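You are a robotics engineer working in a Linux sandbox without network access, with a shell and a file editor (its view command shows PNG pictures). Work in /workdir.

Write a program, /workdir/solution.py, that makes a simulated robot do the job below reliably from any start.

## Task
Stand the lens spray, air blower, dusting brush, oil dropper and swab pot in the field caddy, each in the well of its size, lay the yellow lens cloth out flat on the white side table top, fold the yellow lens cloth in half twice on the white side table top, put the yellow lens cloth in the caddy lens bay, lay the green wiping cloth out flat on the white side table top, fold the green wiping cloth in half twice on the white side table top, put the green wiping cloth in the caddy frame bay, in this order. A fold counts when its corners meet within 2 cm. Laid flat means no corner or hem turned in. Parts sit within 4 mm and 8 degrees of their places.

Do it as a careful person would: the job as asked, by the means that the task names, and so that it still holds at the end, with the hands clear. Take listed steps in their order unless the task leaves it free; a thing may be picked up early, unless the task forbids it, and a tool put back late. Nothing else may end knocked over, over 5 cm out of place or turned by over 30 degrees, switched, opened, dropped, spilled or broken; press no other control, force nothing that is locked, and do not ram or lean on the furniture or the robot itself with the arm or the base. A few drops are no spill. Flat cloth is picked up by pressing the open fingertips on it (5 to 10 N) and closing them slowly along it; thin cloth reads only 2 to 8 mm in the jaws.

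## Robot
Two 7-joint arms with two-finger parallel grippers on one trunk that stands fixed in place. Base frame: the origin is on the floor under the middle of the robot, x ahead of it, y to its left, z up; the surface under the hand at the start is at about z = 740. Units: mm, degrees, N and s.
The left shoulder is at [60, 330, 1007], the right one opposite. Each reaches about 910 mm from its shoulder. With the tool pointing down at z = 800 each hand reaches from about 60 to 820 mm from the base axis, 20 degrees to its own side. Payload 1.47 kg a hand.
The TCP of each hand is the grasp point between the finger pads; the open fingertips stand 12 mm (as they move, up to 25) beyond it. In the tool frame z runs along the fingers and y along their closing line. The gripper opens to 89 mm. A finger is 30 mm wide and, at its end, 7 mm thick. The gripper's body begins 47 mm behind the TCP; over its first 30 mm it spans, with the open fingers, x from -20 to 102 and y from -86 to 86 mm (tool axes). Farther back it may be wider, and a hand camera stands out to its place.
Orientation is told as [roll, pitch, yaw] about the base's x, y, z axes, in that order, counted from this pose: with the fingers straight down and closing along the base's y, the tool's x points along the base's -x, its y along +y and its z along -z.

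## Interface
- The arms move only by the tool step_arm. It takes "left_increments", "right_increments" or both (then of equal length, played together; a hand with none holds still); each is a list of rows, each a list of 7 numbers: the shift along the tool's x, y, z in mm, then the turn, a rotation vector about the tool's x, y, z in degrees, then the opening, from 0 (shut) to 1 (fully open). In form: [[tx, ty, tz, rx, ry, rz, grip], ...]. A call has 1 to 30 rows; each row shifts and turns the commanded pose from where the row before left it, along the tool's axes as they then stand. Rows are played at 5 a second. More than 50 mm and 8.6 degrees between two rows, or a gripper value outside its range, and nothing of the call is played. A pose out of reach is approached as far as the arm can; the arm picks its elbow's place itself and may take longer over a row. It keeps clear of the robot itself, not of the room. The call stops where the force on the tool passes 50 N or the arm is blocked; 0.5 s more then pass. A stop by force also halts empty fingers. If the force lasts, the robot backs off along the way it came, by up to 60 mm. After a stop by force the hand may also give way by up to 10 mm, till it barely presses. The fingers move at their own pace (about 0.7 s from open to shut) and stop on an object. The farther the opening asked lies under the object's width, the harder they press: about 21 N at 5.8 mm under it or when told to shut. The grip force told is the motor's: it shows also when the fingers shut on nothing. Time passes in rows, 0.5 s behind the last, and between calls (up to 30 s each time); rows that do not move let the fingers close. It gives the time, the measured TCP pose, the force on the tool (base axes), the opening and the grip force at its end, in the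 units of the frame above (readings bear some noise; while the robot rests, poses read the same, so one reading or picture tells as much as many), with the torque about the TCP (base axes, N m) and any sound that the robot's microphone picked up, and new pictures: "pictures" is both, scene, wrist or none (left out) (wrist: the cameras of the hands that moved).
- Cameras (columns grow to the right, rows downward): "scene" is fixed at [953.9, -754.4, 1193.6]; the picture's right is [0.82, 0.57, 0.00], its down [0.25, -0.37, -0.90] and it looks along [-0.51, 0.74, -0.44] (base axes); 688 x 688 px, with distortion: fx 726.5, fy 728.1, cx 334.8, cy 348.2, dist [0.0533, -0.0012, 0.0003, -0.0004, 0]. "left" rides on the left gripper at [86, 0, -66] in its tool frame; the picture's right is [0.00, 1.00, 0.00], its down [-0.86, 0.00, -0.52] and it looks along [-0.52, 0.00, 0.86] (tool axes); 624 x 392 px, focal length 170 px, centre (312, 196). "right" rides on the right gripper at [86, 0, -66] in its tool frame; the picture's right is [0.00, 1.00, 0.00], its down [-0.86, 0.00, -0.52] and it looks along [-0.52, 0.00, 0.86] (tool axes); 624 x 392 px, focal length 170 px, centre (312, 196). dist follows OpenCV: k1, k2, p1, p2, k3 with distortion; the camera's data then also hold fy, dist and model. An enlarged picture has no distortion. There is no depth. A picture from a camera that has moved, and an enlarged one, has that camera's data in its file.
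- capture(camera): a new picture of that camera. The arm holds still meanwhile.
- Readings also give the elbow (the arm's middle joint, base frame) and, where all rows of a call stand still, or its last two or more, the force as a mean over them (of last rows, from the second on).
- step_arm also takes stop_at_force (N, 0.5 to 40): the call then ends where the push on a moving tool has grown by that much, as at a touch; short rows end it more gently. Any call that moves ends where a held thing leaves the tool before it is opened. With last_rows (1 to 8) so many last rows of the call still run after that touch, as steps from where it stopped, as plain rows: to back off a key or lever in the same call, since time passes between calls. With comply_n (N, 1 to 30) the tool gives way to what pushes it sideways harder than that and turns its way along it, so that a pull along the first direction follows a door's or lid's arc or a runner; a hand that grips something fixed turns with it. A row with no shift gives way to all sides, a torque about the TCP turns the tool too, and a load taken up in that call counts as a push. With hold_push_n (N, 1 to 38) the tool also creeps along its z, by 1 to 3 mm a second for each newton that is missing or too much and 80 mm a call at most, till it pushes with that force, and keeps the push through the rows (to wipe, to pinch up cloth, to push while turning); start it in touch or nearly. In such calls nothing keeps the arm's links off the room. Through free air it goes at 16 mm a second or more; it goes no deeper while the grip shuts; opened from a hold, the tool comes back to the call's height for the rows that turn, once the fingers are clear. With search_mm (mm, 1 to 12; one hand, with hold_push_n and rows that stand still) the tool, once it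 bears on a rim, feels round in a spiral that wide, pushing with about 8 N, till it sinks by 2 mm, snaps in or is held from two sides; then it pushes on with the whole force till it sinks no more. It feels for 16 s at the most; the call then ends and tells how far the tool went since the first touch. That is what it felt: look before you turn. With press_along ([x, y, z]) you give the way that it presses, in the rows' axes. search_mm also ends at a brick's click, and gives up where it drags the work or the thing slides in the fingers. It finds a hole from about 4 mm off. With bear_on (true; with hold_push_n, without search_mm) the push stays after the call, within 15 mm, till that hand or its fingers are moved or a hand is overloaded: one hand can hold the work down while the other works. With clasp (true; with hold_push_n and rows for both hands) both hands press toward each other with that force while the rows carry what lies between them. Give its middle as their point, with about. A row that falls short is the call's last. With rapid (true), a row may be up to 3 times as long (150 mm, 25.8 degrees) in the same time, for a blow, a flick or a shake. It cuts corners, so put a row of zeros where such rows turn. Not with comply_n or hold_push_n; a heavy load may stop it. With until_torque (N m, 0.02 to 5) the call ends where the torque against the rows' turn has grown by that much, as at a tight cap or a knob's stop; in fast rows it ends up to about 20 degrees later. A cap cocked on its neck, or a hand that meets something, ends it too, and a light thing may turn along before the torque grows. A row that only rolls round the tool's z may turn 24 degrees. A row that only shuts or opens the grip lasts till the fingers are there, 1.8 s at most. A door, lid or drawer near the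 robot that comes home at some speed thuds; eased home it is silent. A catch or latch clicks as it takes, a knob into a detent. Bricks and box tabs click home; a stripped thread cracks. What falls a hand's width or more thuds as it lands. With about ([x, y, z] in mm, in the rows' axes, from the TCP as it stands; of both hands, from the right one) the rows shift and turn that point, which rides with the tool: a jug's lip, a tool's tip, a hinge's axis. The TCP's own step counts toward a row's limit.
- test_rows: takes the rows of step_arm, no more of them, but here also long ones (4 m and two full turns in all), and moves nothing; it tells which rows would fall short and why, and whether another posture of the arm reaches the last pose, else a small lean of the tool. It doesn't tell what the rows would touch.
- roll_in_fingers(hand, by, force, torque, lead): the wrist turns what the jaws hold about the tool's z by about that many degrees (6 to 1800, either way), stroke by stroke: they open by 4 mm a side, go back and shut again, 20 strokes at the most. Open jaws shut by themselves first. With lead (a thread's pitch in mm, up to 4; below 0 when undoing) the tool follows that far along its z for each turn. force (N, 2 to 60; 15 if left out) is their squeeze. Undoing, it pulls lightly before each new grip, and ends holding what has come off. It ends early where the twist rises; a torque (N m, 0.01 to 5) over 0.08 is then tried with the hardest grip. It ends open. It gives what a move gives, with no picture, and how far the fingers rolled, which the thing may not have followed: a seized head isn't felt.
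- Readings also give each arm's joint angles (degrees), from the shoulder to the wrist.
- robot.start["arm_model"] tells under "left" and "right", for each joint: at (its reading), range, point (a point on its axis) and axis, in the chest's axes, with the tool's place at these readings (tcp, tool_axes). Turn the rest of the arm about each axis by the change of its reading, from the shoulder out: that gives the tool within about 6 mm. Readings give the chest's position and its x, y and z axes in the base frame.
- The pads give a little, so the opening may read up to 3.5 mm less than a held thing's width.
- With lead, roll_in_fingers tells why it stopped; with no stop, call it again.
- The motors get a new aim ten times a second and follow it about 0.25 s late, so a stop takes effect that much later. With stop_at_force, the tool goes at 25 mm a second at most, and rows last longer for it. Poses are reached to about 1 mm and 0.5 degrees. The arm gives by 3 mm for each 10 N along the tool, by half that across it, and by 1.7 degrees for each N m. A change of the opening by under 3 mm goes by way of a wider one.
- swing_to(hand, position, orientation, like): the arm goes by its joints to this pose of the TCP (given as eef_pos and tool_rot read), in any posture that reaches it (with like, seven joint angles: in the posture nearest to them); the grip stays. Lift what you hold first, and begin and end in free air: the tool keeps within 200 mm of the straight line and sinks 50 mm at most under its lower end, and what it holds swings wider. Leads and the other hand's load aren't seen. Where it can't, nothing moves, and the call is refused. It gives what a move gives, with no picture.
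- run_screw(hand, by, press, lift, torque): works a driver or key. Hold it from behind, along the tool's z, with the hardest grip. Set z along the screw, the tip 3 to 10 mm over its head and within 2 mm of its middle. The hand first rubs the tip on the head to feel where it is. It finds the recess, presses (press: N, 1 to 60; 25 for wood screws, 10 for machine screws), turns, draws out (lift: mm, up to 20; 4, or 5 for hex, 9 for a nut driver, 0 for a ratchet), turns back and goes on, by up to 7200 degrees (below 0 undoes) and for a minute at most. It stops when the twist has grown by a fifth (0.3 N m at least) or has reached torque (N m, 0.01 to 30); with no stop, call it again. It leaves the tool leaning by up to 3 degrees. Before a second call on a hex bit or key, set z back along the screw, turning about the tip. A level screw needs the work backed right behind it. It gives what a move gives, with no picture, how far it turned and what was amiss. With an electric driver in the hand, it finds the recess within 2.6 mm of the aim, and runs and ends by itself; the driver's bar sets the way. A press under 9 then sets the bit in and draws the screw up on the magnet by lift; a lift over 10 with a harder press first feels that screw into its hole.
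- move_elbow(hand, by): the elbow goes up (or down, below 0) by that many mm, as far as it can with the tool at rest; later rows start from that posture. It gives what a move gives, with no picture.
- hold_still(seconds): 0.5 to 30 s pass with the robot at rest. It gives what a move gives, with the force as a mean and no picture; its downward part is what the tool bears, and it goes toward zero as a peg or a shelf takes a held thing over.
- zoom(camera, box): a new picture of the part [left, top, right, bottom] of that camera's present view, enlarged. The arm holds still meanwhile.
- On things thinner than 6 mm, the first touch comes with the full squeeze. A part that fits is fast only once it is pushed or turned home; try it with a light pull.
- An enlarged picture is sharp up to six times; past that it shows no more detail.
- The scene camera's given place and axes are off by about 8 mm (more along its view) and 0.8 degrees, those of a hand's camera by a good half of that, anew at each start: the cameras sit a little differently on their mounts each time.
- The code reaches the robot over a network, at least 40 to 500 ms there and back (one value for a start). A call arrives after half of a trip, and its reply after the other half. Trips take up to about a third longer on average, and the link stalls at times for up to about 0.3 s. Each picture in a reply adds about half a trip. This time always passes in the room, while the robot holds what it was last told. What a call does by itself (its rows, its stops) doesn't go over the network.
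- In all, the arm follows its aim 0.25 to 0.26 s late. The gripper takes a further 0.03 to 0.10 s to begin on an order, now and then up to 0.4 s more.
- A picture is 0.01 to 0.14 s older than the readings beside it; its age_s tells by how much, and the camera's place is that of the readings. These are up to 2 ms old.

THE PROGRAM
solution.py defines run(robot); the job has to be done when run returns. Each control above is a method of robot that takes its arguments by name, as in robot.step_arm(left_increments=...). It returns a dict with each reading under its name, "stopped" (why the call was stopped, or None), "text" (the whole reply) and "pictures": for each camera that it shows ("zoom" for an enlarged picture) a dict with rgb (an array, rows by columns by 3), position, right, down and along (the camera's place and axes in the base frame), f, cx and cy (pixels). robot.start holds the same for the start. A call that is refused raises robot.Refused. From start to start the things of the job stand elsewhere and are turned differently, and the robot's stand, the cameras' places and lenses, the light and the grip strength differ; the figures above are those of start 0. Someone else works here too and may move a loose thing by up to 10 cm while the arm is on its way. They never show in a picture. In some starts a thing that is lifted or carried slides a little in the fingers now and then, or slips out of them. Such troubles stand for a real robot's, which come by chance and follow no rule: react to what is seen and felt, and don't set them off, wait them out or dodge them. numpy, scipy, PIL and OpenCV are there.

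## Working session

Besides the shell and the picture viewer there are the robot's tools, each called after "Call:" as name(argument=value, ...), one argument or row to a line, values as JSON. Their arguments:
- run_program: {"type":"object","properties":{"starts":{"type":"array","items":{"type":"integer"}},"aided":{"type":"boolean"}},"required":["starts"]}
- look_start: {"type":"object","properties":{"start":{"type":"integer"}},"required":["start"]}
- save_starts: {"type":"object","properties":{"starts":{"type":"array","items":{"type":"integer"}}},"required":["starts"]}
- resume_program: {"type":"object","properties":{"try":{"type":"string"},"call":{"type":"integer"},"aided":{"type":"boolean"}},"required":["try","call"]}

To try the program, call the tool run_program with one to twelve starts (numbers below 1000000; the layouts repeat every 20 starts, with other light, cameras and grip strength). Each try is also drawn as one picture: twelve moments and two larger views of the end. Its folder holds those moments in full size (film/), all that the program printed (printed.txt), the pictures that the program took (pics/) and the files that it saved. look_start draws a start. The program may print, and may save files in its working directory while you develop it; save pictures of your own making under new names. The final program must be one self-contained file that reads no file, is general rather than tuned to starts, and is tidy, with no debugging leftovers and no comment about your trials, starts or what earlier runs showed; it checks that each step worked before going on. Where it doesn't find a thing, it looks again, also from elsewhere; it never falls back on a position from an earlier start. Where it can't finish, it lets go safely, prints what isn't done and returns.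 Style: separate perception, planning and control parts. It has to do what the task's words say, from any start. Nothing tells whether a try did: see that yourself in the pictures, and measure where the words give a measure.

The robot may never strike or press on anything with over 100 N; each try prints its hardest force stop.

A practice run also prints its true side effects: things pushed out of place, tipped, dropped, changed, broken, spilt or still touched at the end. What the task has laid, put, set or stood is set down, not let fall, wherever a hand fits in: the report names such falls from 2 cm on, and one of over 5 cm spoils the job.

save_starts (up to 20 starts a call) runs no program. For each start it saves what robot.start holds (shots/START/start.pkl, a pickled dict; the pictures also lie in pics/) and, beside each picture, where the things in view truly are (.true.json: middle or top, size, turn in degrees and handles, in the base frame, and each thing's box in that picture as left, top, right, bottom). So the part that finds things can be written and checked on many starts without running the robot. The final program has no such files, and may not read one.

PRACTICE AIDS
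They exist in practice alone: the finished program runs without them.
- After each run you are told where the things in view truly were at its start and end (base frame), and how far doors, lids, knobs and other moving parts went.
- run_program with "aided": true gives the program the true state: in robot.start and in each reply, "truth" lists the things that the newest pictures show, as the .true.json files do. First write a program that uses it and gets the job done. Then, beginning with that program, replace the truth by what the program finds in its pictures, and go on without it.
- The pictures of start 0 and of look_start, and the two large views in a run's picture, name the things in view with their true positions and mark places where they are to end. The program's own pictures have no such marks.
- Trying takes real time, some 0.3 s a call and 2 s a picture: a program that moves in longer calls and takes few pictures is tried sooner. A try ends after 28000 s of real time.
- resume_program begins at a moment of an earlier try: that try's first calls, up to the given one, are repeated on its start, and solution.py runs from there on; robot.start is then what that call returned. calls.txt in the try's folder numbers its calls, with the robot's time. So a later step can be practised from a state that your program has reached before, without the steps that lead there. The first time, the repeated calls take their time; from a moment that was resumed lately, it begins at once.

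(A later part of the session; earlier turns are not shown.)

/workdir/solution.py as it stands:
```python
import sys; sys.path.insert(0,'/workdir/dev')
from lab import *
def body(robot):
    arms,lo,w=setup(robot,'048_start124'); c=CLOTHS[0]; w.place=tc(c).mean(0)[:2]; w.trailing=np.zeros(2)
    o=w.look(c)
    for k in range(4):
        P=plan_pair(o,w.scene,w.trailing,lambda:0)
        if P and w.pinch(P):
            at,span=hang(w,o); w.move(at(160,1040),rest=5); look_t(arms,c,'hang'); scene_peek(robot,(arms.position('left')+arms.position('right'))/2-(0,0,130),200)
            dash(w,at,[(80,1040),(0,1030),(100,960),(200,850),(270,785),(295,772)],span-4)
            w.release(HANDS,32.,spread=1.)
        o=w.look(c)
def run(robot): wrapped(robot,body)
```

View /workdir/viz/s0.png

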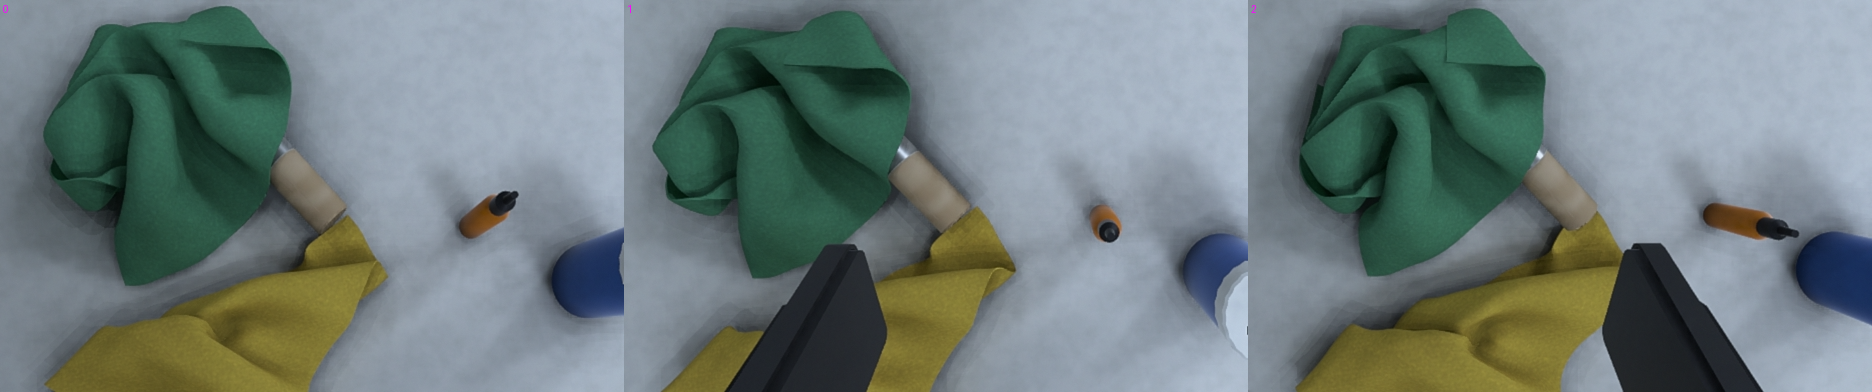

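```bash
cd /workdir && ls -la src dev && wc -l src/*.py && cat dev/whole.py
```

```text
dev:
total 176
drwxr-xr-x 3 agent agent  4096 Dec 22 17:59 .
drwxr-xr-x 9 agent agent  4096 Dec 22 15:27 ..
drwxr-xr-x 2 agent agent  4096 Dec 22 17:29 __pycache__
-rw-r--r-- 1 agent agent  2499 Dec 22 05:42 base.py
-rw-r--r-- 1 agent agent   358 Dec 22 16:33 build.py
-rw-r--r-- 1 agent agent  2455 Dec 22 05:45 cal_test.py
-rw-r--r-- 1 agent agent  1406 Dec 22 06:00 cl0.py
-rw-r--r-- 1 agent agent  4682 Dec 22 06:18 cl1.py
-rw-r--r-- 1 agent agent 13719 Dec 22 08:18 cl2.py
-rw-r--r-- 1 agent agent  5064 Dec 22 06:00 ctl.py
-rw-r--r-- 1 agent agent  1268 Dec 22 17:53 data.py
-rw-r--r-- 1 agent agent   317 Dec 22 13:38 ed.py
-rw-r--r-- 1 agent agent  5545 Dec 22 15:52 exp.py
-rw-r--r-- 1 agent agent  3013 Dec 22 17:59 fake.py
-rw-r--r-- 1 agent agent   850 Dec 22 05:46 grip_test.py
-rw-r--r-- 1 agent agent  3384 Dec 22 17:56 harness.py
-rw-r--r-- 1 agent agent   985 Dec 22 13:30 ik.py
-rw-r--r-- 1 agent agent   404 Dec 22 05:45 io_.py
-rw-r--r-- 1 agent agent  1887 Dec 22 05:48 items0.py
-rw-r--r-- 1 agent agent   692 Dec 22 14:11 jl.py
-rw-r--r-- 1 agent agent  1717 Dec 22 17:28 lab.py
-rw-r--r-- 1 agent agent   301 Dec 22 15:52 last.py
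-rw-r--r-- 1 agent agent   176 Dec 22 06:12 lib.py
-rw-r--r-- 1 agent agent   941 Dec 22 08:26 off.py
-rw-r--r-- 1 agent agent  1984 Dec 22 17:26 ortho.py
-rwxr-xr-x 1 agent agent   175 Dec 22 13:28 pr.sh
-rw-r--r-- 1 agent agent  1107 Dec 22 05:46 prof_test.py
-rw-r--r-- 1 agent agent  1030 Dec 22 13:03 replay.py
-rwxr-xr-x 1 agent agent   145 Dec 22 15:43 res.sh
-rw-r--r-- 1 agent agent  2055 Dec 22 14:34 rs.py
-rw-r--r-- 1 agent agent   783 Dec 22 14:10 seq.py
-rw-r--r-- 1 agent agent   639 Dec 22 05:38 sheet.py
-rw-r--r-- 1 agent agent   431 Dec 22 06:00 show.py
-rw-r--r-- 1 agent agent  1309 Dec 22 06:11 t_cal.py
-rw-r--r-- 1 agent agent   665 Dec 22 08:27 t_held.py
-rw-r--r-- 1 agent agent  1186 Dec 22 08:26 t_things.py
-rw-r--r-- 1 agent agent  2150 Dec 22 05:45 wells_test.py
-rw-r--r-- 1 agent agent   184 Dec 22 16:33 whole.py

src:
total 132
drwxr-xr-x 2 agent agent  4096 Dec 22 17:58 .
drwxr-xr-x 9 agent agent  4096 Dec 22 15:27 ..
-rw-r--r-- 1 agent agent  5977 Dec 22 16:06 a_common.py
-rw-r--r-- 1 agent agent  9951 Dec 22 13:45 b_view.py
-rw-r--r-- 1 agent agent 13714 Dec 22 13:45 c_things.py
-rw-r--r-- 1 agent agent  6630 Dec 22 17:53 d_cloth.py
-rw-r--r-- 1 agent agent 17607 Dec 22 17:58 e_plan.py
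-rw-r--r-- 1 agent agent  8763 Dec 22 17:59 e_plan2.py
-rw-r--r-- 1 agent agent  9115 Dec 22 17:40 f_arms.py
-rw-r--r-- 1 agent agent 17984 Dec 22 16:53 g_tools.py
-rw-r--r-- 1 agent agent 11719 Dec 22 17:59 h_cloths.py
-rw-r--r-- 1 agent agent  1158 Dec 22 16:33 i_job.py
   161 src/a_common.py
   193 src/b_view.py
   273 src/c_things.py
   128 src/d_cloth.py
   347 src/e_plan.py
   162 src/e_plan2.py
   179 src/f_arms.py
   342 src/g_tools.py
   222 src/h_cloths.py
    31 src/i_job.py
  2038 total
import sys; sys.path.insert(0,'/workdir/dev')
from harness import *
def body(robot):
    lib.FOLDING_TRIES=2; lib.LAYING_TRIES=8
    lib.run(robot)
def run(robot): wrapped(robot,body)
```

```bash
cd /workdir && cat src/h_cloths.py
```

```text
# ======================================================================================
# Control: laying out, folding and stowing the cloths
# ======================================================================================

FOLDING_TRIES, LAYING_TRIES = 4, 12


class ClothWork:
    """Every move hangs a cloth from the fingers and lays it down along a slope, so that it trails flat."""

    def __init__(self, arms, lookout):
        self.arms, self.lookout, self.scene = arms, lookout, lookout.scene
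        self.random = np.random.default_rng(0)
        self.place, self.missed = None, []

    def stow(self, cloth):
        """Lays a cloth flat, folds it twice and puts it in its bay; begins anew where a step miscarries."""
        self.place = self.scene.heaps.pop(cloth).frame.origin
        outline = self.look(cloth)
        for _ in range(FOLDING_TRIES):
            outline = self.lay_flat(cloth, outline)
            for step, worked in ((self.halve, Outline.is_halved), (self.quarter, Outline.is_quartered),
                                 (self.even_corners, Outline.is_quartered),
                                 (self.put_in_bay, lambda seen: self.in_bay(cloth, seen))):
                outline, done = self.attempt(cloth, step, outline)
                note('STEP', step.__name__, done, worked(outline))
                if not (done and worked(outline)):
                    break
            else:
                return
        raise Trouble(f"the {cloth.name} did not keep its folds")

    def look(self, cloth):
        outline = self.lookout.cloth_outline(cloth, self.place)
        self.place = outline.middle
        note('SEEN', cloth.colour, outline.area, outline.size, outline.corner_gaps(), true_state(cloth), spreads(cloth))
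        return outline

    def attempt(self, cloth, step, outline):
        """Does a step, again if its pinch came up empty. Gives the new outline and whether it was done."""
        for _ in range(3):
            done = step(cloth, outline)
            outline = self.look(cloth)
            if done:
                break
        return outline, done

    def lay_flat(self, cloth, outline):
        spent = []
        for count in range(LAYING_TRIES):
            if count and outline.is_flat():
                return outline

            def luck():
                return self.random.uniform(0.0, 0.01 + 0.3 * max(count - 5, 0))

            pair = count and plan_pair(outline, self.scene, spent, luck)
            pinches = pair or plan_single(outline, self.scene, spent, luck)
            if pinches is None:
                raise Trouble(f"the {cloth.name} lies out of reach")
            if self.pinch(pinches):
                spent = (self.hang_out if pair else self.draw_out)(outline, list(pinches))
            else:
                spent += 2 * [pinches[hand].pose.pos[:2] for hand in self.missed]
            outline = self.look(cloth)
        raise Trouble(f"the {cloth.name} could not be laid flat")

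    def empty(self, hands):
        return [hand for hand in hands if self.arms.opening(hand) < 0.85]

    def held(self, hands):
        return {hand: self.arms.pose[hand] for hand in hands}

    def move(self, *keys, **options):
        """Takes the hands through these sets of poses, and on to the last if the cloth slips on the way."""
        routes = {hand: [key[hand] for key in keys] for hand in keys[0]}
        for _ in range(3):
            stopped = self.arms.follow(routes, eased=True, **options)
            if not stopped or "left the tool" not in stopped:
                return
            routes = {hand: route[-1:] for hand, route in routes.items()}

    def press_on(self, pinches, push, lean=None):
        """Sets the open fingertips down, the right elbow at this lean. False if the hands don't get there."""
        arms, gap = self.arms, next(iter(pinches.values())).gap
        if len(pinches) == 1:
            self.lookout.free_hand(*pinches)
        arms.follow({hand: [arms.lifted(hand, 900), within_reach(hand, raised(pinch.pose, 900))]
                     for hand, pinch in pinches.items()}, gap=gap)
        if lean is not None:
            arms.lean_elbow("right", lean)
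        arms.follow({hand: [raised(pinch.pose, 810), raised(pinch.pose, 790), pinch.pose]
                     for hand, pinch in pinches.items()}, rest=1)
        if not all(arms.reached(hand, pinch.pose) for hand, pinch in pinches.items()):
            note('  not reached', [arms.position(hand) - pinch.pose.pos for hand, pinch in pinches.items()])
            return False
        arms.set_gaps(pinches, gap, 3, hold_push_n=push)
        return True

    def pinch(self, pinches, push=7.0, lean=None):
        """Gathers cloth between the fingers. False, and up again, unless each hand has got some."""
        arms, gap, self.missed = self.arms, next(iter(pinches.values())).gap, list(pinches)
        if not self.press_on(pinches, push, lean):
            return False
        gaps = [*np.linspace(gap, 8, int(gap / 5) + 1)[1:], 0.0, 0.0, 0.0, 0.0]
        arms.play({hand: [(shifted_by(arms.pose[hand], pinch.anchor * (gap - max(each, 2)) / 2), each)
                          for each in gaps] for hand, pinch in pinches.items()}, hold_push_n=push)
        note('  pinched', [(arms.opening(hand), arms.position(hand)) for hand in pinches])
        self.missed = self.empty(pinches)
        if not self.missed:
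            return True
        note('  not pinched')
        self.release(pinches, gap)
        return False

    def release(self, hands, gap, spread=0.0):
        """Opens the fingers and lifts them. With spread 1, only the outer fingers of two hands move."""
        arms, poses = self.arms, self.held(hands)
        middle = np.mean([pose.pos[:2] for pose in poses.values()], axis=0)
        note('  release', [(arms.opening(hand), arms.position(hand)) for hand in hands])
        arms.play({hand: [(shifted_by(pose, spread * unit(pose.pos[:2] - middle) * each / 2), each)
                          for each in (gap / 3, gap * 2 / 3, gap, gap)] for hand, pose in poses.items()})
        arms.follow({hand: [raised(arms.pose[hand], arms.pose[hand].pos[2] + 50)] for hand in hands}, step=25)

    def draw_out(self, outline, hands):
        """Lifts a heap by one point and lays it at a slant across the lane. Gives where that ends up."""
        hand, near = hands[0], lane_place(self.scene)
        start, end = near + (((20, 190), (270, -100)) if hand == "left" else ((20, -100), (270, 60)))
        poses = self.held(hands)
        here = poses[hand].pos[:2]
        while reach_margin(hand, pose_at(end, LAID_Z, bearing(end - SHOULDER[hand][:2]))) < 10:
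            end = end + 10 * unit(start - end)
        turn = easy_heading(hand, end, bearing(end - start) + 90, 180) - poses[hand].heading
        self.move(carried(poses, (here + outline.middle) / 2, max(900, poses[hand].pos[2])),
                  carried(poses, (outline.middle + start) / 2, 1060, turn / 2),
                  carried(poses, start, 1130, turn), rest=1)
        self.move(carried(poses, start + 0.1 * (end - start), 1090, turn),
                  carried(poses, end + 0.1 * (start - end), 790, turn), carried(poses, end, LAID_Z, turn))
        self.release(hands, CORNER_GAP)
        self.place = (start + end) / 2
        return [end, end]

    def hang_out(self, outline, hands):
        """Lifts a cloth by two points, draws the hem between them taut and lays it along the lane.
        Gives where they end up."""
        arms, poses = self.arms, self.held(hands)
        left, right = (poses[hand].pos[:2] for hand in HANDS)
        middle, turn = (left + right) / 2, wrap(90 - bearing(left - right))
        (start, high), *run = plan_lane_run(self.scene, (turned(turn) @ (outline.middle - middle))[0] < 0)
        self.move(carried(poses, (middle + outline.middle) / 2, 880, 0.2 * turn, tilted=1.0),
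                  carried(poses, middle + 0.7 * (start - middle), high - 20, 0.7 * turn, tilted=0.6),
                  carried(poses, start, high, turn), rest=2)
        taut = carried(poses, start, high, turn, max(230, length(left - right)))
        arms.follow({hand: [pose] for hand, pose in taut.items()}, step=3, stop_at_force=2.0)
        span = length((arms.position("left") - arms.position("right"))[:2]) - 6
        note('  span', length(left - right), span, turn, start, [arms.opening(hand) for hand in hands])
        holding = [hand for hand in hands if hand not in self.empty(hands)]
        if len(holding) == 1:
            self.lookout.free_hand(*holding)
            return self.draw_out(outline, holding)
        note('  hangs', hang_state(arms))
        self.move(*(carried(poses, place + (0, max(span / 2 - 90, 0)), z, turn, span) for place, z in run))
        spent = [arms.position(hand)[:2] for hand in hands]
        self.release(hands, CORNER_GAP, spread=1.0)
        self.place = run[-1][0] + 110 * unit(start - run[-1][0])
        return spent

    def halve(self, cloth, outline):
        """Lifts the cloth by its middle line, so that its halves hang together, and lays it down."""
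        if not self.pinch(plan_halving(outline)):
            return False
        poses, end = self.held(HANDS), lane_place(self.scene, 190, 545)
        left, right = (poses[hand].pos[:2] for hand in HANDS)
        middle, turn = (left + right) / 2, wrap(90 - bearing(left - right))
        self.move(carried(poses, middle, 850), carried(poses, (middle + end - (250, 0)) / 2, 905, turn / 2),
                  carried(poses, end - (250, 0), 905, turn), step=30, rest=2)
        note('  hangs', hang_state(self.arms))
        self.move(*(carried(poses, end - (before, 0), z, turn) for before, z in
                    ((250, 890), (150, 862), (40, 785), (0, LAID_Z - 2))), step=30)
        self.release(HANDS, 20.0)
        self.place = end - (60, 0)
        return True

    def quarter(self, cloth, outline):
        """Lifts the halved cloth by the middle of its fold and lays it down with its corners trailing."""
        if not self.pinch(plan_quartering(outline), push=8.0, lean=30.0):
            return False
        self.place = self.lay_along(*plan_quarter_run(self.scene, self.arms.pose["right"])) + (20, 50)
        return True

    def even_corners(self, cloth, outline):
        """Nudges the quartered cloth's loose corners together from both sides."""
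        pinches = plan_clamping(outline, 80.0)
        note('  tip', pinches['right'].pose, corners(cloth).mean(0))
        if not self.press_on(pinches, 3.0):
            return False
        self.arms.set_gaps(pinches, 24.0, 10, hold_push_n=3.0)
        self.arms.set_gaps(pinches, 80.0, 4)
        return True

    def put_in_bay(self, cloth, outline):
        """Lifts the quartered cloth by its four loose corners, which so stay together, into its bay."""
        pinches = plan_clamping(outline, 70.0)
        note('  tip', pinches['right'].pose, corners(cloth).mean(0))
        if not self.pinch(pinches, push=4.0):
            return False
        self.lay_along(*plan_bay_run(self.scene, cloth, self.arms.pose["right"]))
        self.place = self.scene.caddy.to_base(cloth.bay)
        return True

    def lay_along(self, lift, run):
        """Lifts what the right hand holds, lets it settle, lays it down and lets go. Gives the place."""
        self.move(*({"right": pose} for pose in lift), rest=5)
        self.move(*({"right": pose} for pose in run), step=32)
        self.release(["right"], 20.0)
        return run[-1].pos[:2]

    def in_bay(self, cloth, outline):
        inside = abs(self.scene.caddy.to_local(outline.rim) - cloth.bay) < BAY_SIZE / 2 + 6
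        return bool(inside.all()) and outline.is_quartered()
```

```bash
cd /workdir && cat src/e_plan2.py src/d_cloth.py
```

```text
# ======================================================================================
# Planning: the cloths' ways
# ======================================================================================

LAID_Z = 772.0  # the TCP's height with shut fingertips just over the table
CORNER_GAP, FOLD_INSET = 32.0, 16.0

# Where a hand pinches: its pose, the jaws' gap, and the way toward the finger that stays in place.
Pinch = namedtuple("Pinch", "pose gap anchor")


def pinch_at(xy, heading, gap, anchor=(0.0, 0.0), floor=0.0):
    return Pinch(pose_at(xy, TABLE_Z + floor + fingertip(gap) + 7, heading), gap, np.array(anchor))


def lane_place(scene, past=0.0, least=310.0):
    """A place in the free strip beside the caddy, along which the cloths are laid: so far past its
    near end, and at least so far ahead of the robot."""
    near_edge = scene.table.origin[0] - TABLE_SIZE[0] / 2
    caddy_side = scene.caddy.to_base(box_corners(CADDY_SIZE))[:, 1].max()
    return np.array([max(near_edge + 30 + past, least), caddy_side + 162])


def within_reach(hand, pose, tilts=(0, 10, 20, 30, 40)):
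    """The pose, tilted by as little more as brings it within reach, or else nearest to that."""
    return max((pose._replace(tilt=pose.tilt + tilt) for tilt in tilts),
               key=lambda trial: min(reach_margin(hand, trial), 8))


def pinches_near(hand, outline, tip, line, heading, margin, scene):
    """The pinch nearest to a tip that has both fingertips on the cloth, the inner one along `line`
    from the outer one: at each tilt at which the hand can get there, the most upright first."""
    finger = (CORNER_GAP / 2 + 3.5) * toward(line)
    spots = outline.points[length(outline.points - tip) < 70]
    spots = spots[(np.minimum(outline.depth(spots + finger), outline.depth(spots - finger)) >= margin)
                  & over_table(scene.table, spots, 25)]
    if not len(spots):
        return []
    spot = spots[length(spots - tip).argmin()]
    if spot[1] > scene.table.origin[1] + TABLE_SIZE[1] / 2 - 95:
        return []
    in_caddy = (abs(scene.caddy.to_local(spot)) < CADDY_SIZE / 2).all()
    pinch, blocks = pinch_at(spot, heading, CORNER_GAP, toward(line), CADDY_FLOOR * in_caddy), scene.blocks()
    poses = [pinch.pose._replace(tilt=tilt) for tilt in (0, 10, -10, 20, -20, 30, -30)]
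    return [pinch._replace(pose=pose) for pose in poses
            if reach_margin(hand, pose) >= 8 and clearance(pose, CORNER_GAP, blocks) >= 6]


def tip_worth(tip, spent):
    """The log of the odds that a tip is good to pinch; less where a pinch has just been."""
    return np.log(tip.likely + 0.02) - 0.6 * sum(length(tip.place - place) < 55 for place in spent)


def pair_worth(outline, a, b, spent):
    """The log of the odds that two tips are neighbouring corners, or at least on the same hem."""
    span, along = length(a.place - b.place), unit(b.place - a.place)
    across = (outline.points[::7] - a.place) @ turned(90) @ along
    beyond = min((across > 8).mean(), (across < -8).mean())
    facing = max(a.inward @ along, -b.inward @ along)
    return (1.2 * (tip_worth(a, spent) + tip_worth(b, spent)) + (min(span, CLOTH_SIDE) - 180) / 70
            - 0.15 * max(span - CLOTH_SIDE - 5, 0) - 4 * beyond - 10 * max(facing - 0.87, 0))


def plan_pair(outline, scene, spent, luck):
    """A Pinch for each hand, at the two tips by which the cloth is best hung out, or None."""
    heaped, choices = outline.area < 0.45 * CLOTH_SIDE ** 2, []
    for left, right in itertools.permutations(outline.tips(), 2):
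        heading, worth = wrap(bearing(left.place - right.place) - 90), pair_worth(outline, left, right, spent)
        if abs(heading) < 100 and length(left.place - right.place) > 130 and (worth > -1.5 or not heaped):
            choices.append((worth - abs(heading) / 200 + luck(), heading, left.place, right.place))
    for worth, heading, left, right in sorted(choices, key=lambda choice: -choice[0]):
        options = [pinches_near(hand, outline, tip, heading + side, heading, 13 if heaped else 9, scene)
                   for hand, tip, side in (("left", left, -90), ("right", right, 90))]
        for pair in sorted(itertools.product(*options), key=lambda two: sum(one.pose.tilt ** 2 for one in two)):
            if arms_apart({hand: pinch.pose for hand, pinch in zip(HANDS, pair)}):
                note('  pair', left, right, worth, 'best', max(c[0] for c in choices), 'h', heading, [p.pose.tilt for p in pair])
                return dict(zip(HANDS, pair))
    return None


def plan_single(outline, scene, spent, luck):
    """A Pinch for one hand, at a tip of the cloth if one can be got at, else farther in, or None."""
    tips = sorted(outline.tips(), key=lambda tip: -tip_worth(tip, spent) - luck())
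    inner = outline.points[::max(outline.area // 12, 1)]
    for place in [tip.place for tip in tips] + sorted(inner, key=lambda _: luck()):
        for hand, turn in itertools.product(HANDS, (0, 45, -45, 90)):
            line = bearing(outline.middle - place) + turn
            heading = easy_heading(hand, place, line + 90, 180)
            for pinch in pinches_near(hand, outline, place, line, heading, 13, scene):
                note('  single', hand, place)
                return {hand: pinch}
    return None


def carried(poses, middle, z, turn=0.0, span=None, tilted=0.0):
    """The poses of hands that hold a cloth, moved together to have their middle there, turned, set
    this far apart, and left with this share of their tilt."""
    centre = np.mean([pose.pos[:2] for pose in poses.values()], axis=0)
    moved = {}
    for hand, pose in poses.items():
        arm = turned(turn) @ (pose.pos[:2] - centre)
        place = middle + (arm if span is None else unit(arm) * span / 2)
        goal = pose_at(place, z, pose.heading + turn, tilted * pose.tilt)
        moved[hand] = within_reach(hand, goal)
    return moved


def plan_lane_run(scene, away):
    """The places and heights of the middle between two hands as they lay a cloth along the lane, away
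    from the robot or toward it. The run begins nearly level, so that the hem is drawn out behind."""
    x, y = lane_place(scene, 0, 345)
    start, end = (max(x - 100, 255), max(x + 245, 640)) if away else (700, x)
    way = np.sign(end - start)
    stations = ((start, 1040), (start, 995), (end - 265 * way, 965), (end - 40 * way, 785), (end, LAID_Z - 2))
    return [(np.array([along, y]), z) for along, z in stations]


def plan_halving(outline):
    """Pinches at the middles of a flat cloth's left and right edges."""
    middles = outline.edge_middles()
    left, right = middles[middles[:, 1].argmax()], middles[middles[:, 1].argmin()]
    inward, heading = 14.0 * unit(right - left), bearing(left - right)
    return {"left": pinch_at(left + inward, heading, 34.0), "right": pinch_at(right - inward, heading, 34.0)}


def plan_quartering(outline):
    """A wide pinch at the middle of a halved cloth's fold, which lies on its far side."""
    fold = max(outline.edge_middles(), key=lambda middle: middle[0])
    inward = unit(outline.box.mean(axis=0) - fold)
    return {"right": pinch_at(fold + FOLD_INSET * inward, bearing(-inward), 62.0)}


def plan_clamping(outline, gap):
    """A pinch with a finger on each side of a quartered cloth's loose corners, which point left."""
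    tip, inward = outline.corner_toward(toward(90))
    return {"right": pinch_at(tip + 5 * inward, bearing(-inward), gap)}


def run_to(end, way, stations):
    """Poses on the way to an end pose, at stations given as (distance before the end, height)."""
    return [raised(shifted_by(end, -before * toward(way)), z) for before, z in stations]


def plan_quarter_run(scene, pose):
    """The lift that tips the pinched fold up, so that the corners hang together, and the run that then
    lays the cloth across the lane. It touches down at a flat angle, or a corner would tuck under."""
    lift = [pose_at(pose.pos[:2] - back * toward(pose.heading), z, pose.heading, tilt) for back, z, tilt in
            ((0, 783, 12), (8, 813, 32), (30, 853, 55), (55, 893, 70), (65, 940, 70))]
    end = pose_at(lane_place(scene, 100, 485) - (0, 105), 0, 0, 57)
    run = run_to(end, -90, ((260, 940), (260, 922), (160, 897), (25, 788), (0, 774)))
    return lift + run[:2], run[2:]


def plan_bay_run(scene, cloth, pose):
    """The lift by the loose corners, and the run that lays the cloth along the diagonal of its bay."""
    way = scene.caddy.angle - 47
    lift = run_to(pose, pose.heading, ((30, 830), (110, 945), (110, 1000)))
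    run = run_to(pose_at(scene.caddy.to_base(cloth.bay) + 66 * toward(way), 0, way), way,
                 ((170, 1000), (170, 970), (165, 935), (135, 895), (20, 795), (0, 776)))
    return lift + run[:2], run[2:]


# ======================================================================================
# Perception: the cloths
# ======================================================================================

# A point that juts out of an outline, the way in from it, and how likely it is a bare corner of the cloth.
Tip = namedtuple("Tip", "place inward likely")


class Outline:
    """The shape that a cloth shows from above, with its brightness, on a 1 mm grid from `origin` on."""

    def __init__(self, contour, grey, origin):
        self.mask = cv2.drawContours(np.zeros(grey.shape, np.uint8), [contour], 0, 1, -1)
        self.grey, self.origin, self.rim = grey, origin, contour[:, 0, ::-1] + origin
        self.points = np.argwhere(self.mask) + origin
        self.middle, self.area = self.points.mean(axis=0), len(self.points)
        self._depths = cv2.distanceTransform(self.mask, cv2.DIST_L2, 5)
        box = cv2.minAreaRect(self.rim.astype(np.float32))
        self.box, self.size = cv2.boxPoints(box).astype(float), np.sort(box[1])

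    def _at(self, image, points):
        cells = np.moveaxis(np.asarray(points) - self.origin, -1, 0)
        return ndimage.map_coordinates(image, cells, order=1)

    def depth(self, points):
        """How far inside the outline each point lies."""
        return self._at(self._depths, points)

    def openings(self, radius):
        """The outline's inner angle at each point of its rim, judged within this radius."""
        disc = (length(plane_grid((-radius,) * 2, (radius + 1,) * 2, 1.0, 0.0)) <= radius) * 1.0
        return 360 * self._at(cv2.filter2D(self.mask.astype(np.float32), -1, disc / disc.sum()), self.rim)

    def creases(self, points):
        """How fast the cloth's brightness changes at these points, in per cent a millimetre."""
        inner = (self._depths > 3.5).astype(np.float32)
        light, weight = (cv2.GaussianBlur(image, (0, 0), 2.5) for image in (np.log(self.grey + 4) * inner, inner))
        return 100 * self._at(np.hypot(*np.gradient(light / np.maximum(weight, 1e-3))), points)

    def tips(self):
        """A bare corner is square and evenly lit; where a fold juts out, a crease runs into the tip."""
        near, far = self.openings(16), self.openings(36)
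        inner = self.points[self.depth(self.points) > 5]
        jutting, creases, tips = 165.0 - (near + far) / 2, self.creases(inner), []
        while jutting.max() > 0 and len(tips) < 10:
            index = jutting.argmax()
            place = self.rim[index]
            close = creases[length(inner - place) < 18]
            doubt = (0.067 * (abs(near[index] - 100) + abs(far[index] - 94))
                     + 0.8 * np.log(np.percentile(close, 90) + 0.1 if len(close) > 5 else 4.0))
            inward = unit(self.points[length(self.points - place) < 30].mean(axis=0) - place)
            tips.append(Tip(place, inward, float(1 / (1 + np.exp(doubt - 3.2)))))
            jutting[length(self.rim - place) < 40] = 0.0
        return tips

    def corners(self):
        """Where the sides meet, if each goes on as it runs some way short of the corner."""
        corners = []
        for index, corner in enumerate(self.box):
            ways = unit(self.box[[index - 1, index - 3]] - corner)
            rim = (self.rim - corner) @ ways.T
            lines = []
            for along, inward in (rim.T, rim.T[::-1]):
                side = (along > 40) & (along < 125) & (inward < self.size[0] / 2)
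                lines.append(np.polyfit(along[side], inward[side], 1) if side.sum() > 9 else (0, 0))
            (slope_a, offset_a), (slope_b, offset_b) = np.clip(lines, (-0.2, 0), (0.2, 30))
            corners.append(corner + np.linalg.solve([[-slope_a, 1], [1, -slope_b]],
                                                    [offset_a, offset_b]) @ ways)
        return np.array(corners)

    def corner_gaps(self):
        """How much is missing of each corner."""
        corners = self.corners()
        return length(self.rim[:, None] - corners).min(axis=0) * (self.depth(corners) == 0)

    def edge_middles(self):
        return (self.box + np.roll(self.box, 1, axis=0)) / 2

    def corner_toward(self, way):
        """The tip of the corner that points most nearly this way, and the diagonal from it inward."""
        index = (self.box @ way).argmax()
        inward = unit(self.box[index - 2] - self.box[index])
        along = self.points @ inward
        end = self.points[along < along.min() + 20].mean(axis=0)
        return end + (along.min() + 3 - end @ inward) * inward, inward

    def is_flat(self):
        return (self.size[0] > CLOTH_SIDE - 10 and self.area > 0.925 * CLOTH_SIDE ** 2
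                and self.corner_gaps().max() < 12)

    def is_halved(self):
        return (abs(self.size - (CLOTH_SIDE / 2, CLOTH_SIDE)).max() < 14
                and self.area > 0.92 * self.size.prod())

    def is_quartered(self):
        return abs(self.size - CLOTH_SIDE / 2).max() < 22 and self.area > 0.8 * self.size.prod()


def over_table(table, points, margin):
    return (abs(table.to_local(points)) < TABLE_SIZE / 2 - margin).all(axis=-1)


def find_cloth(views, cloth, table):
    """Roughly where a cloth lies on the table, as its middle and radius, or None."""
    points = table_grid(table, TABLE_Z + 10)
    seen = sum(view.sample(view.free, points) for view in views)
    votes = sum(view.sample(view.paint(cloth.colour) * view.free, points) for view in views)
    labels, count = ndimage.label(votes > 0.5 * np.maximum(seen, 1.0))
    patch = max((points[labels == label, :2] for label in range(1, count + 1)), key=len, default=[])
    if len(patch) < 120:
        return None
    return patch.mean(axis=0), float(np.percentile(length(patch - patch.mean(axis=0)), 90))


def find_outline(view, cloth, table, place):
    """A cloth's outline round a place seen from above (or None), and whether all of it shows."""
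    grid = plane_grid(place[:2] - 330, place[:2] + 330, 1.0, place[2])
    mask = (view.sample(view.paint(cloth.colour), grid) > 0.5) & over_table(table, grid, -20)
    mask = cv2.morphologyEx(mask.astype(np.uint8), cv2.MORPH_CLOSE, np.ones((3, 3)))
    contours, _ = cv2.findContours(mask, cv2.RETR_EXTERNAL, cv2.CHAIN_APPROX_NONE)
    contour = max(contours, key=cv2.contourArea, default=None)
    if contour is None or cv2.contourArea(contour) < 2000:
        return None, False
    shown = ndimage.binary_erosion(view.sample(view.free, grid) > 0.99, np.ones((7, 7)))
    whole = bool(shown[contour[:, 0, 1], contour[:, 0, 0]].all())
    return Outline(contour, view.sample(view.grey, grid), grid[0, 0, :2]), whole
```

```bash
cd /workdir && cp dev/whole.py solution.py && timeout 300 python3 /tmp/t6.py 2>&1 | tail -5; cat dev/harness.py dev/res.sh dev/seq.py
```

```text
6 [560. 148.] lean -15 calls 161 max elbow y 247 j6 27 0 [] []
8 [510.  99.] lean -16 calls 163 max elbow y 246 j6 23 0 [] []
10 [510. 148.] lean -15 calls 164 max elbow y 247 j6 26 0 [] []
14 [610. 148.] lean -13 calls 162 max elbow y 250 j6 27 0 [] []
18 [610.  99.] lean -11 calls 161 max elbow y 246 j6 23 0 [] []
import lib, pickle, traceback, os
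from lib import *
class Spy:
    def __init__(s,robot):
        s.r=robot; s.start=robot.start; s.Refused=robot.Refused; s.T={}; s.log=[]; s.n=0; s.t=0; s.t0=time.time(); s.note(robot.start,'start',{})
    def note(s,rep,name,k):
        for t in rep.get('truth',[]): s.T[t['name']]=t
        s.t=rep.get('t',s.t)
        pics={c:{a:b for a,b in p.items() if a!='rgb'} for c,p in rep.get('pictures',{}).items()}
        s.log.append(dict(n=s.n,name=name,args={a:b for a,b in k.items() if 'incre' not in a},rep={a:b for a,b in rep.items() if a not in('pictures','arm_model')},pics=pics))
        if rep.get('stopped') and 'as was asked' not in rep['stopped']: print(f'  [{s.n}] STOP:',rep['stopped'][:160])
        for l in rep['text'].split('\n'):
            if name!='start' and not l.startswith(('left_','right_','chest','t:')) and 'joints allow' not in l and 'stopped in' not in l and 'times; it has' not in l and 'mean' not in l and 'so far' not in l and l.strip(): print(f'  [{s.n}] >',l[:200])
        return rep
    def __getattr__(s,n):
        def f(**k):
            rep=getattr(s.r,n)(**k); s.n+=1
            return s.note(rep,n,k)
        return f
SPY=None
def fmt(a):
    if isinstance(a,(float,np.floating)): return '%.2f'%a
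    if isinstance(a,np.ndarray): return str(np.round(a,1).tolist()).replace(' ','')
    if isinstance(a,dict): return ' '.join(f'{k}:{fmt(v)}' for k,v in a.items())
    if isinstance(a,(tuple,list)): return '('+' '.join(fmt(v) for v in a)+')'
    return str(a)
def note(*a): print(f'[{SPY.n} t{SPY.t:.0f} r{time.time()-SPY.t0:.0f}]',*map(fmt,a))
def truth(thing,n=2): return np.array(SPY.T.get(thing.name,{}).get('centre',[np.nan]*3)[:n])
def truth_tilt(thing): return SPY.T.get(thing.name,{}).get('tilt')
def corners(cloth): return np.array(SPY.T.get(cloth.name,{}).get('own_corners',[[np.nan]*3]*4))
def true_state(cloth):
    t=SPY.T.get(cloth.name)
    return '' if t is None else f"open {t['lies_open']} top {t['top_z']} "+str([[int(v) for v in c] for c in t['own_corners']]).replace(' ','')
def spreads(cloth):
    C=corners(cloth)
    if np.isnan(C).any(): return ''
    D=length(C[:,None]-C); X=length((C[:,None]-C)[...,:2]); t=SPY.T[cloth.name]['lies_open']
    if D.max()<90: return 'SP %.0f/%.0f'%(X.max(),D.max())
    return 'PAIRS %.0f'%np.sort(D,1)[:,1].max() if t<.6 and np.sort(D,1)[:,1].max()<60 else ''
def hang_state(arms):
    if not SPY.T: return ''
    arms.look('right'); c=max(CLOTHS,key=lambda c:corners(c)[:,2].max()); m=(arms.position('left')+arms.position('right'))/2
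    return str([[int(v) for v in q] for q in corners(c)-m]).replace(' ','')
lib.hang_state=hang_state
lib.spreads=spreads
lib.note,lib.truth,lib.truth_tilt,lib.corners,lib.true_state=note,truth,truth_tilt,corners,true_state
def wrapped(robot,body,quiet=True):
    global SPY
    SPY=Spy(robot); made=[]
    if 'arm_model' not in robot.start: robot.start['arm_model']=pickle.load(open('/workdir/shots/0/start.pkl','rb'))['arm_model']
    robot.start.setdefault('chest position',[0,0,1007.2]); init=Arms.__init__
    def hook(s,r): init(s,r); made.append(s)
    Arms.__init__=hook
    try: body(SPY)
    except Exception: traceback.print_exc(file=__import__('sys').stdout)
    pickle.dump(dict(log=SPY.log,mounts=made[0].mounts if made else None),open('log.pkl','wb'))
    note('END')
    if quiet: print(' '*2100)
for r in "$@"; do grep -v '^\s*$' /workdir/runs/${r}_*/printed.txt | grep -v -E '^.2 t|taken|release|untwist|END|lean' | cut -c1-190; done; date
import sys,glob,re
for d in sorted(glob.glob(f'/workdir/runs/{sys.argv[1]}*')):
    out=''; 
    for l in open(d+'/printed.txt'):
        if 'SEEN' in l:
            m=re.search(r'SEEN (\w).*open ([\d.]+)',l); out+=' %s%d'%(m[1],float(m[2])*100) if m else ' ?'
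        elif '  pair' in l: out+=' P'
        elif '  single' in l: out+=' S'
        elif 'not pinched' in l: out+='x'
        elif 'left the tool' in l: out+='!'
        elif 'leant' in l and not out.endswith('#'): out+='#'
        elif ' span ' in l: m=l.split('span')[1].split(); out+='(%.0f,%.0f)'%(float(m[1]),float(m[2]))
        elif 'STEP' in l: m=l.split('STEP')[1].split(); out+=' %s%s'%(m[0][0].upper(),'+' if m[2]=='True' else '-')
        elif 'TROUBLE' in l: out+=' |\n     '
    print(d[-3:],out.rstrip())
```

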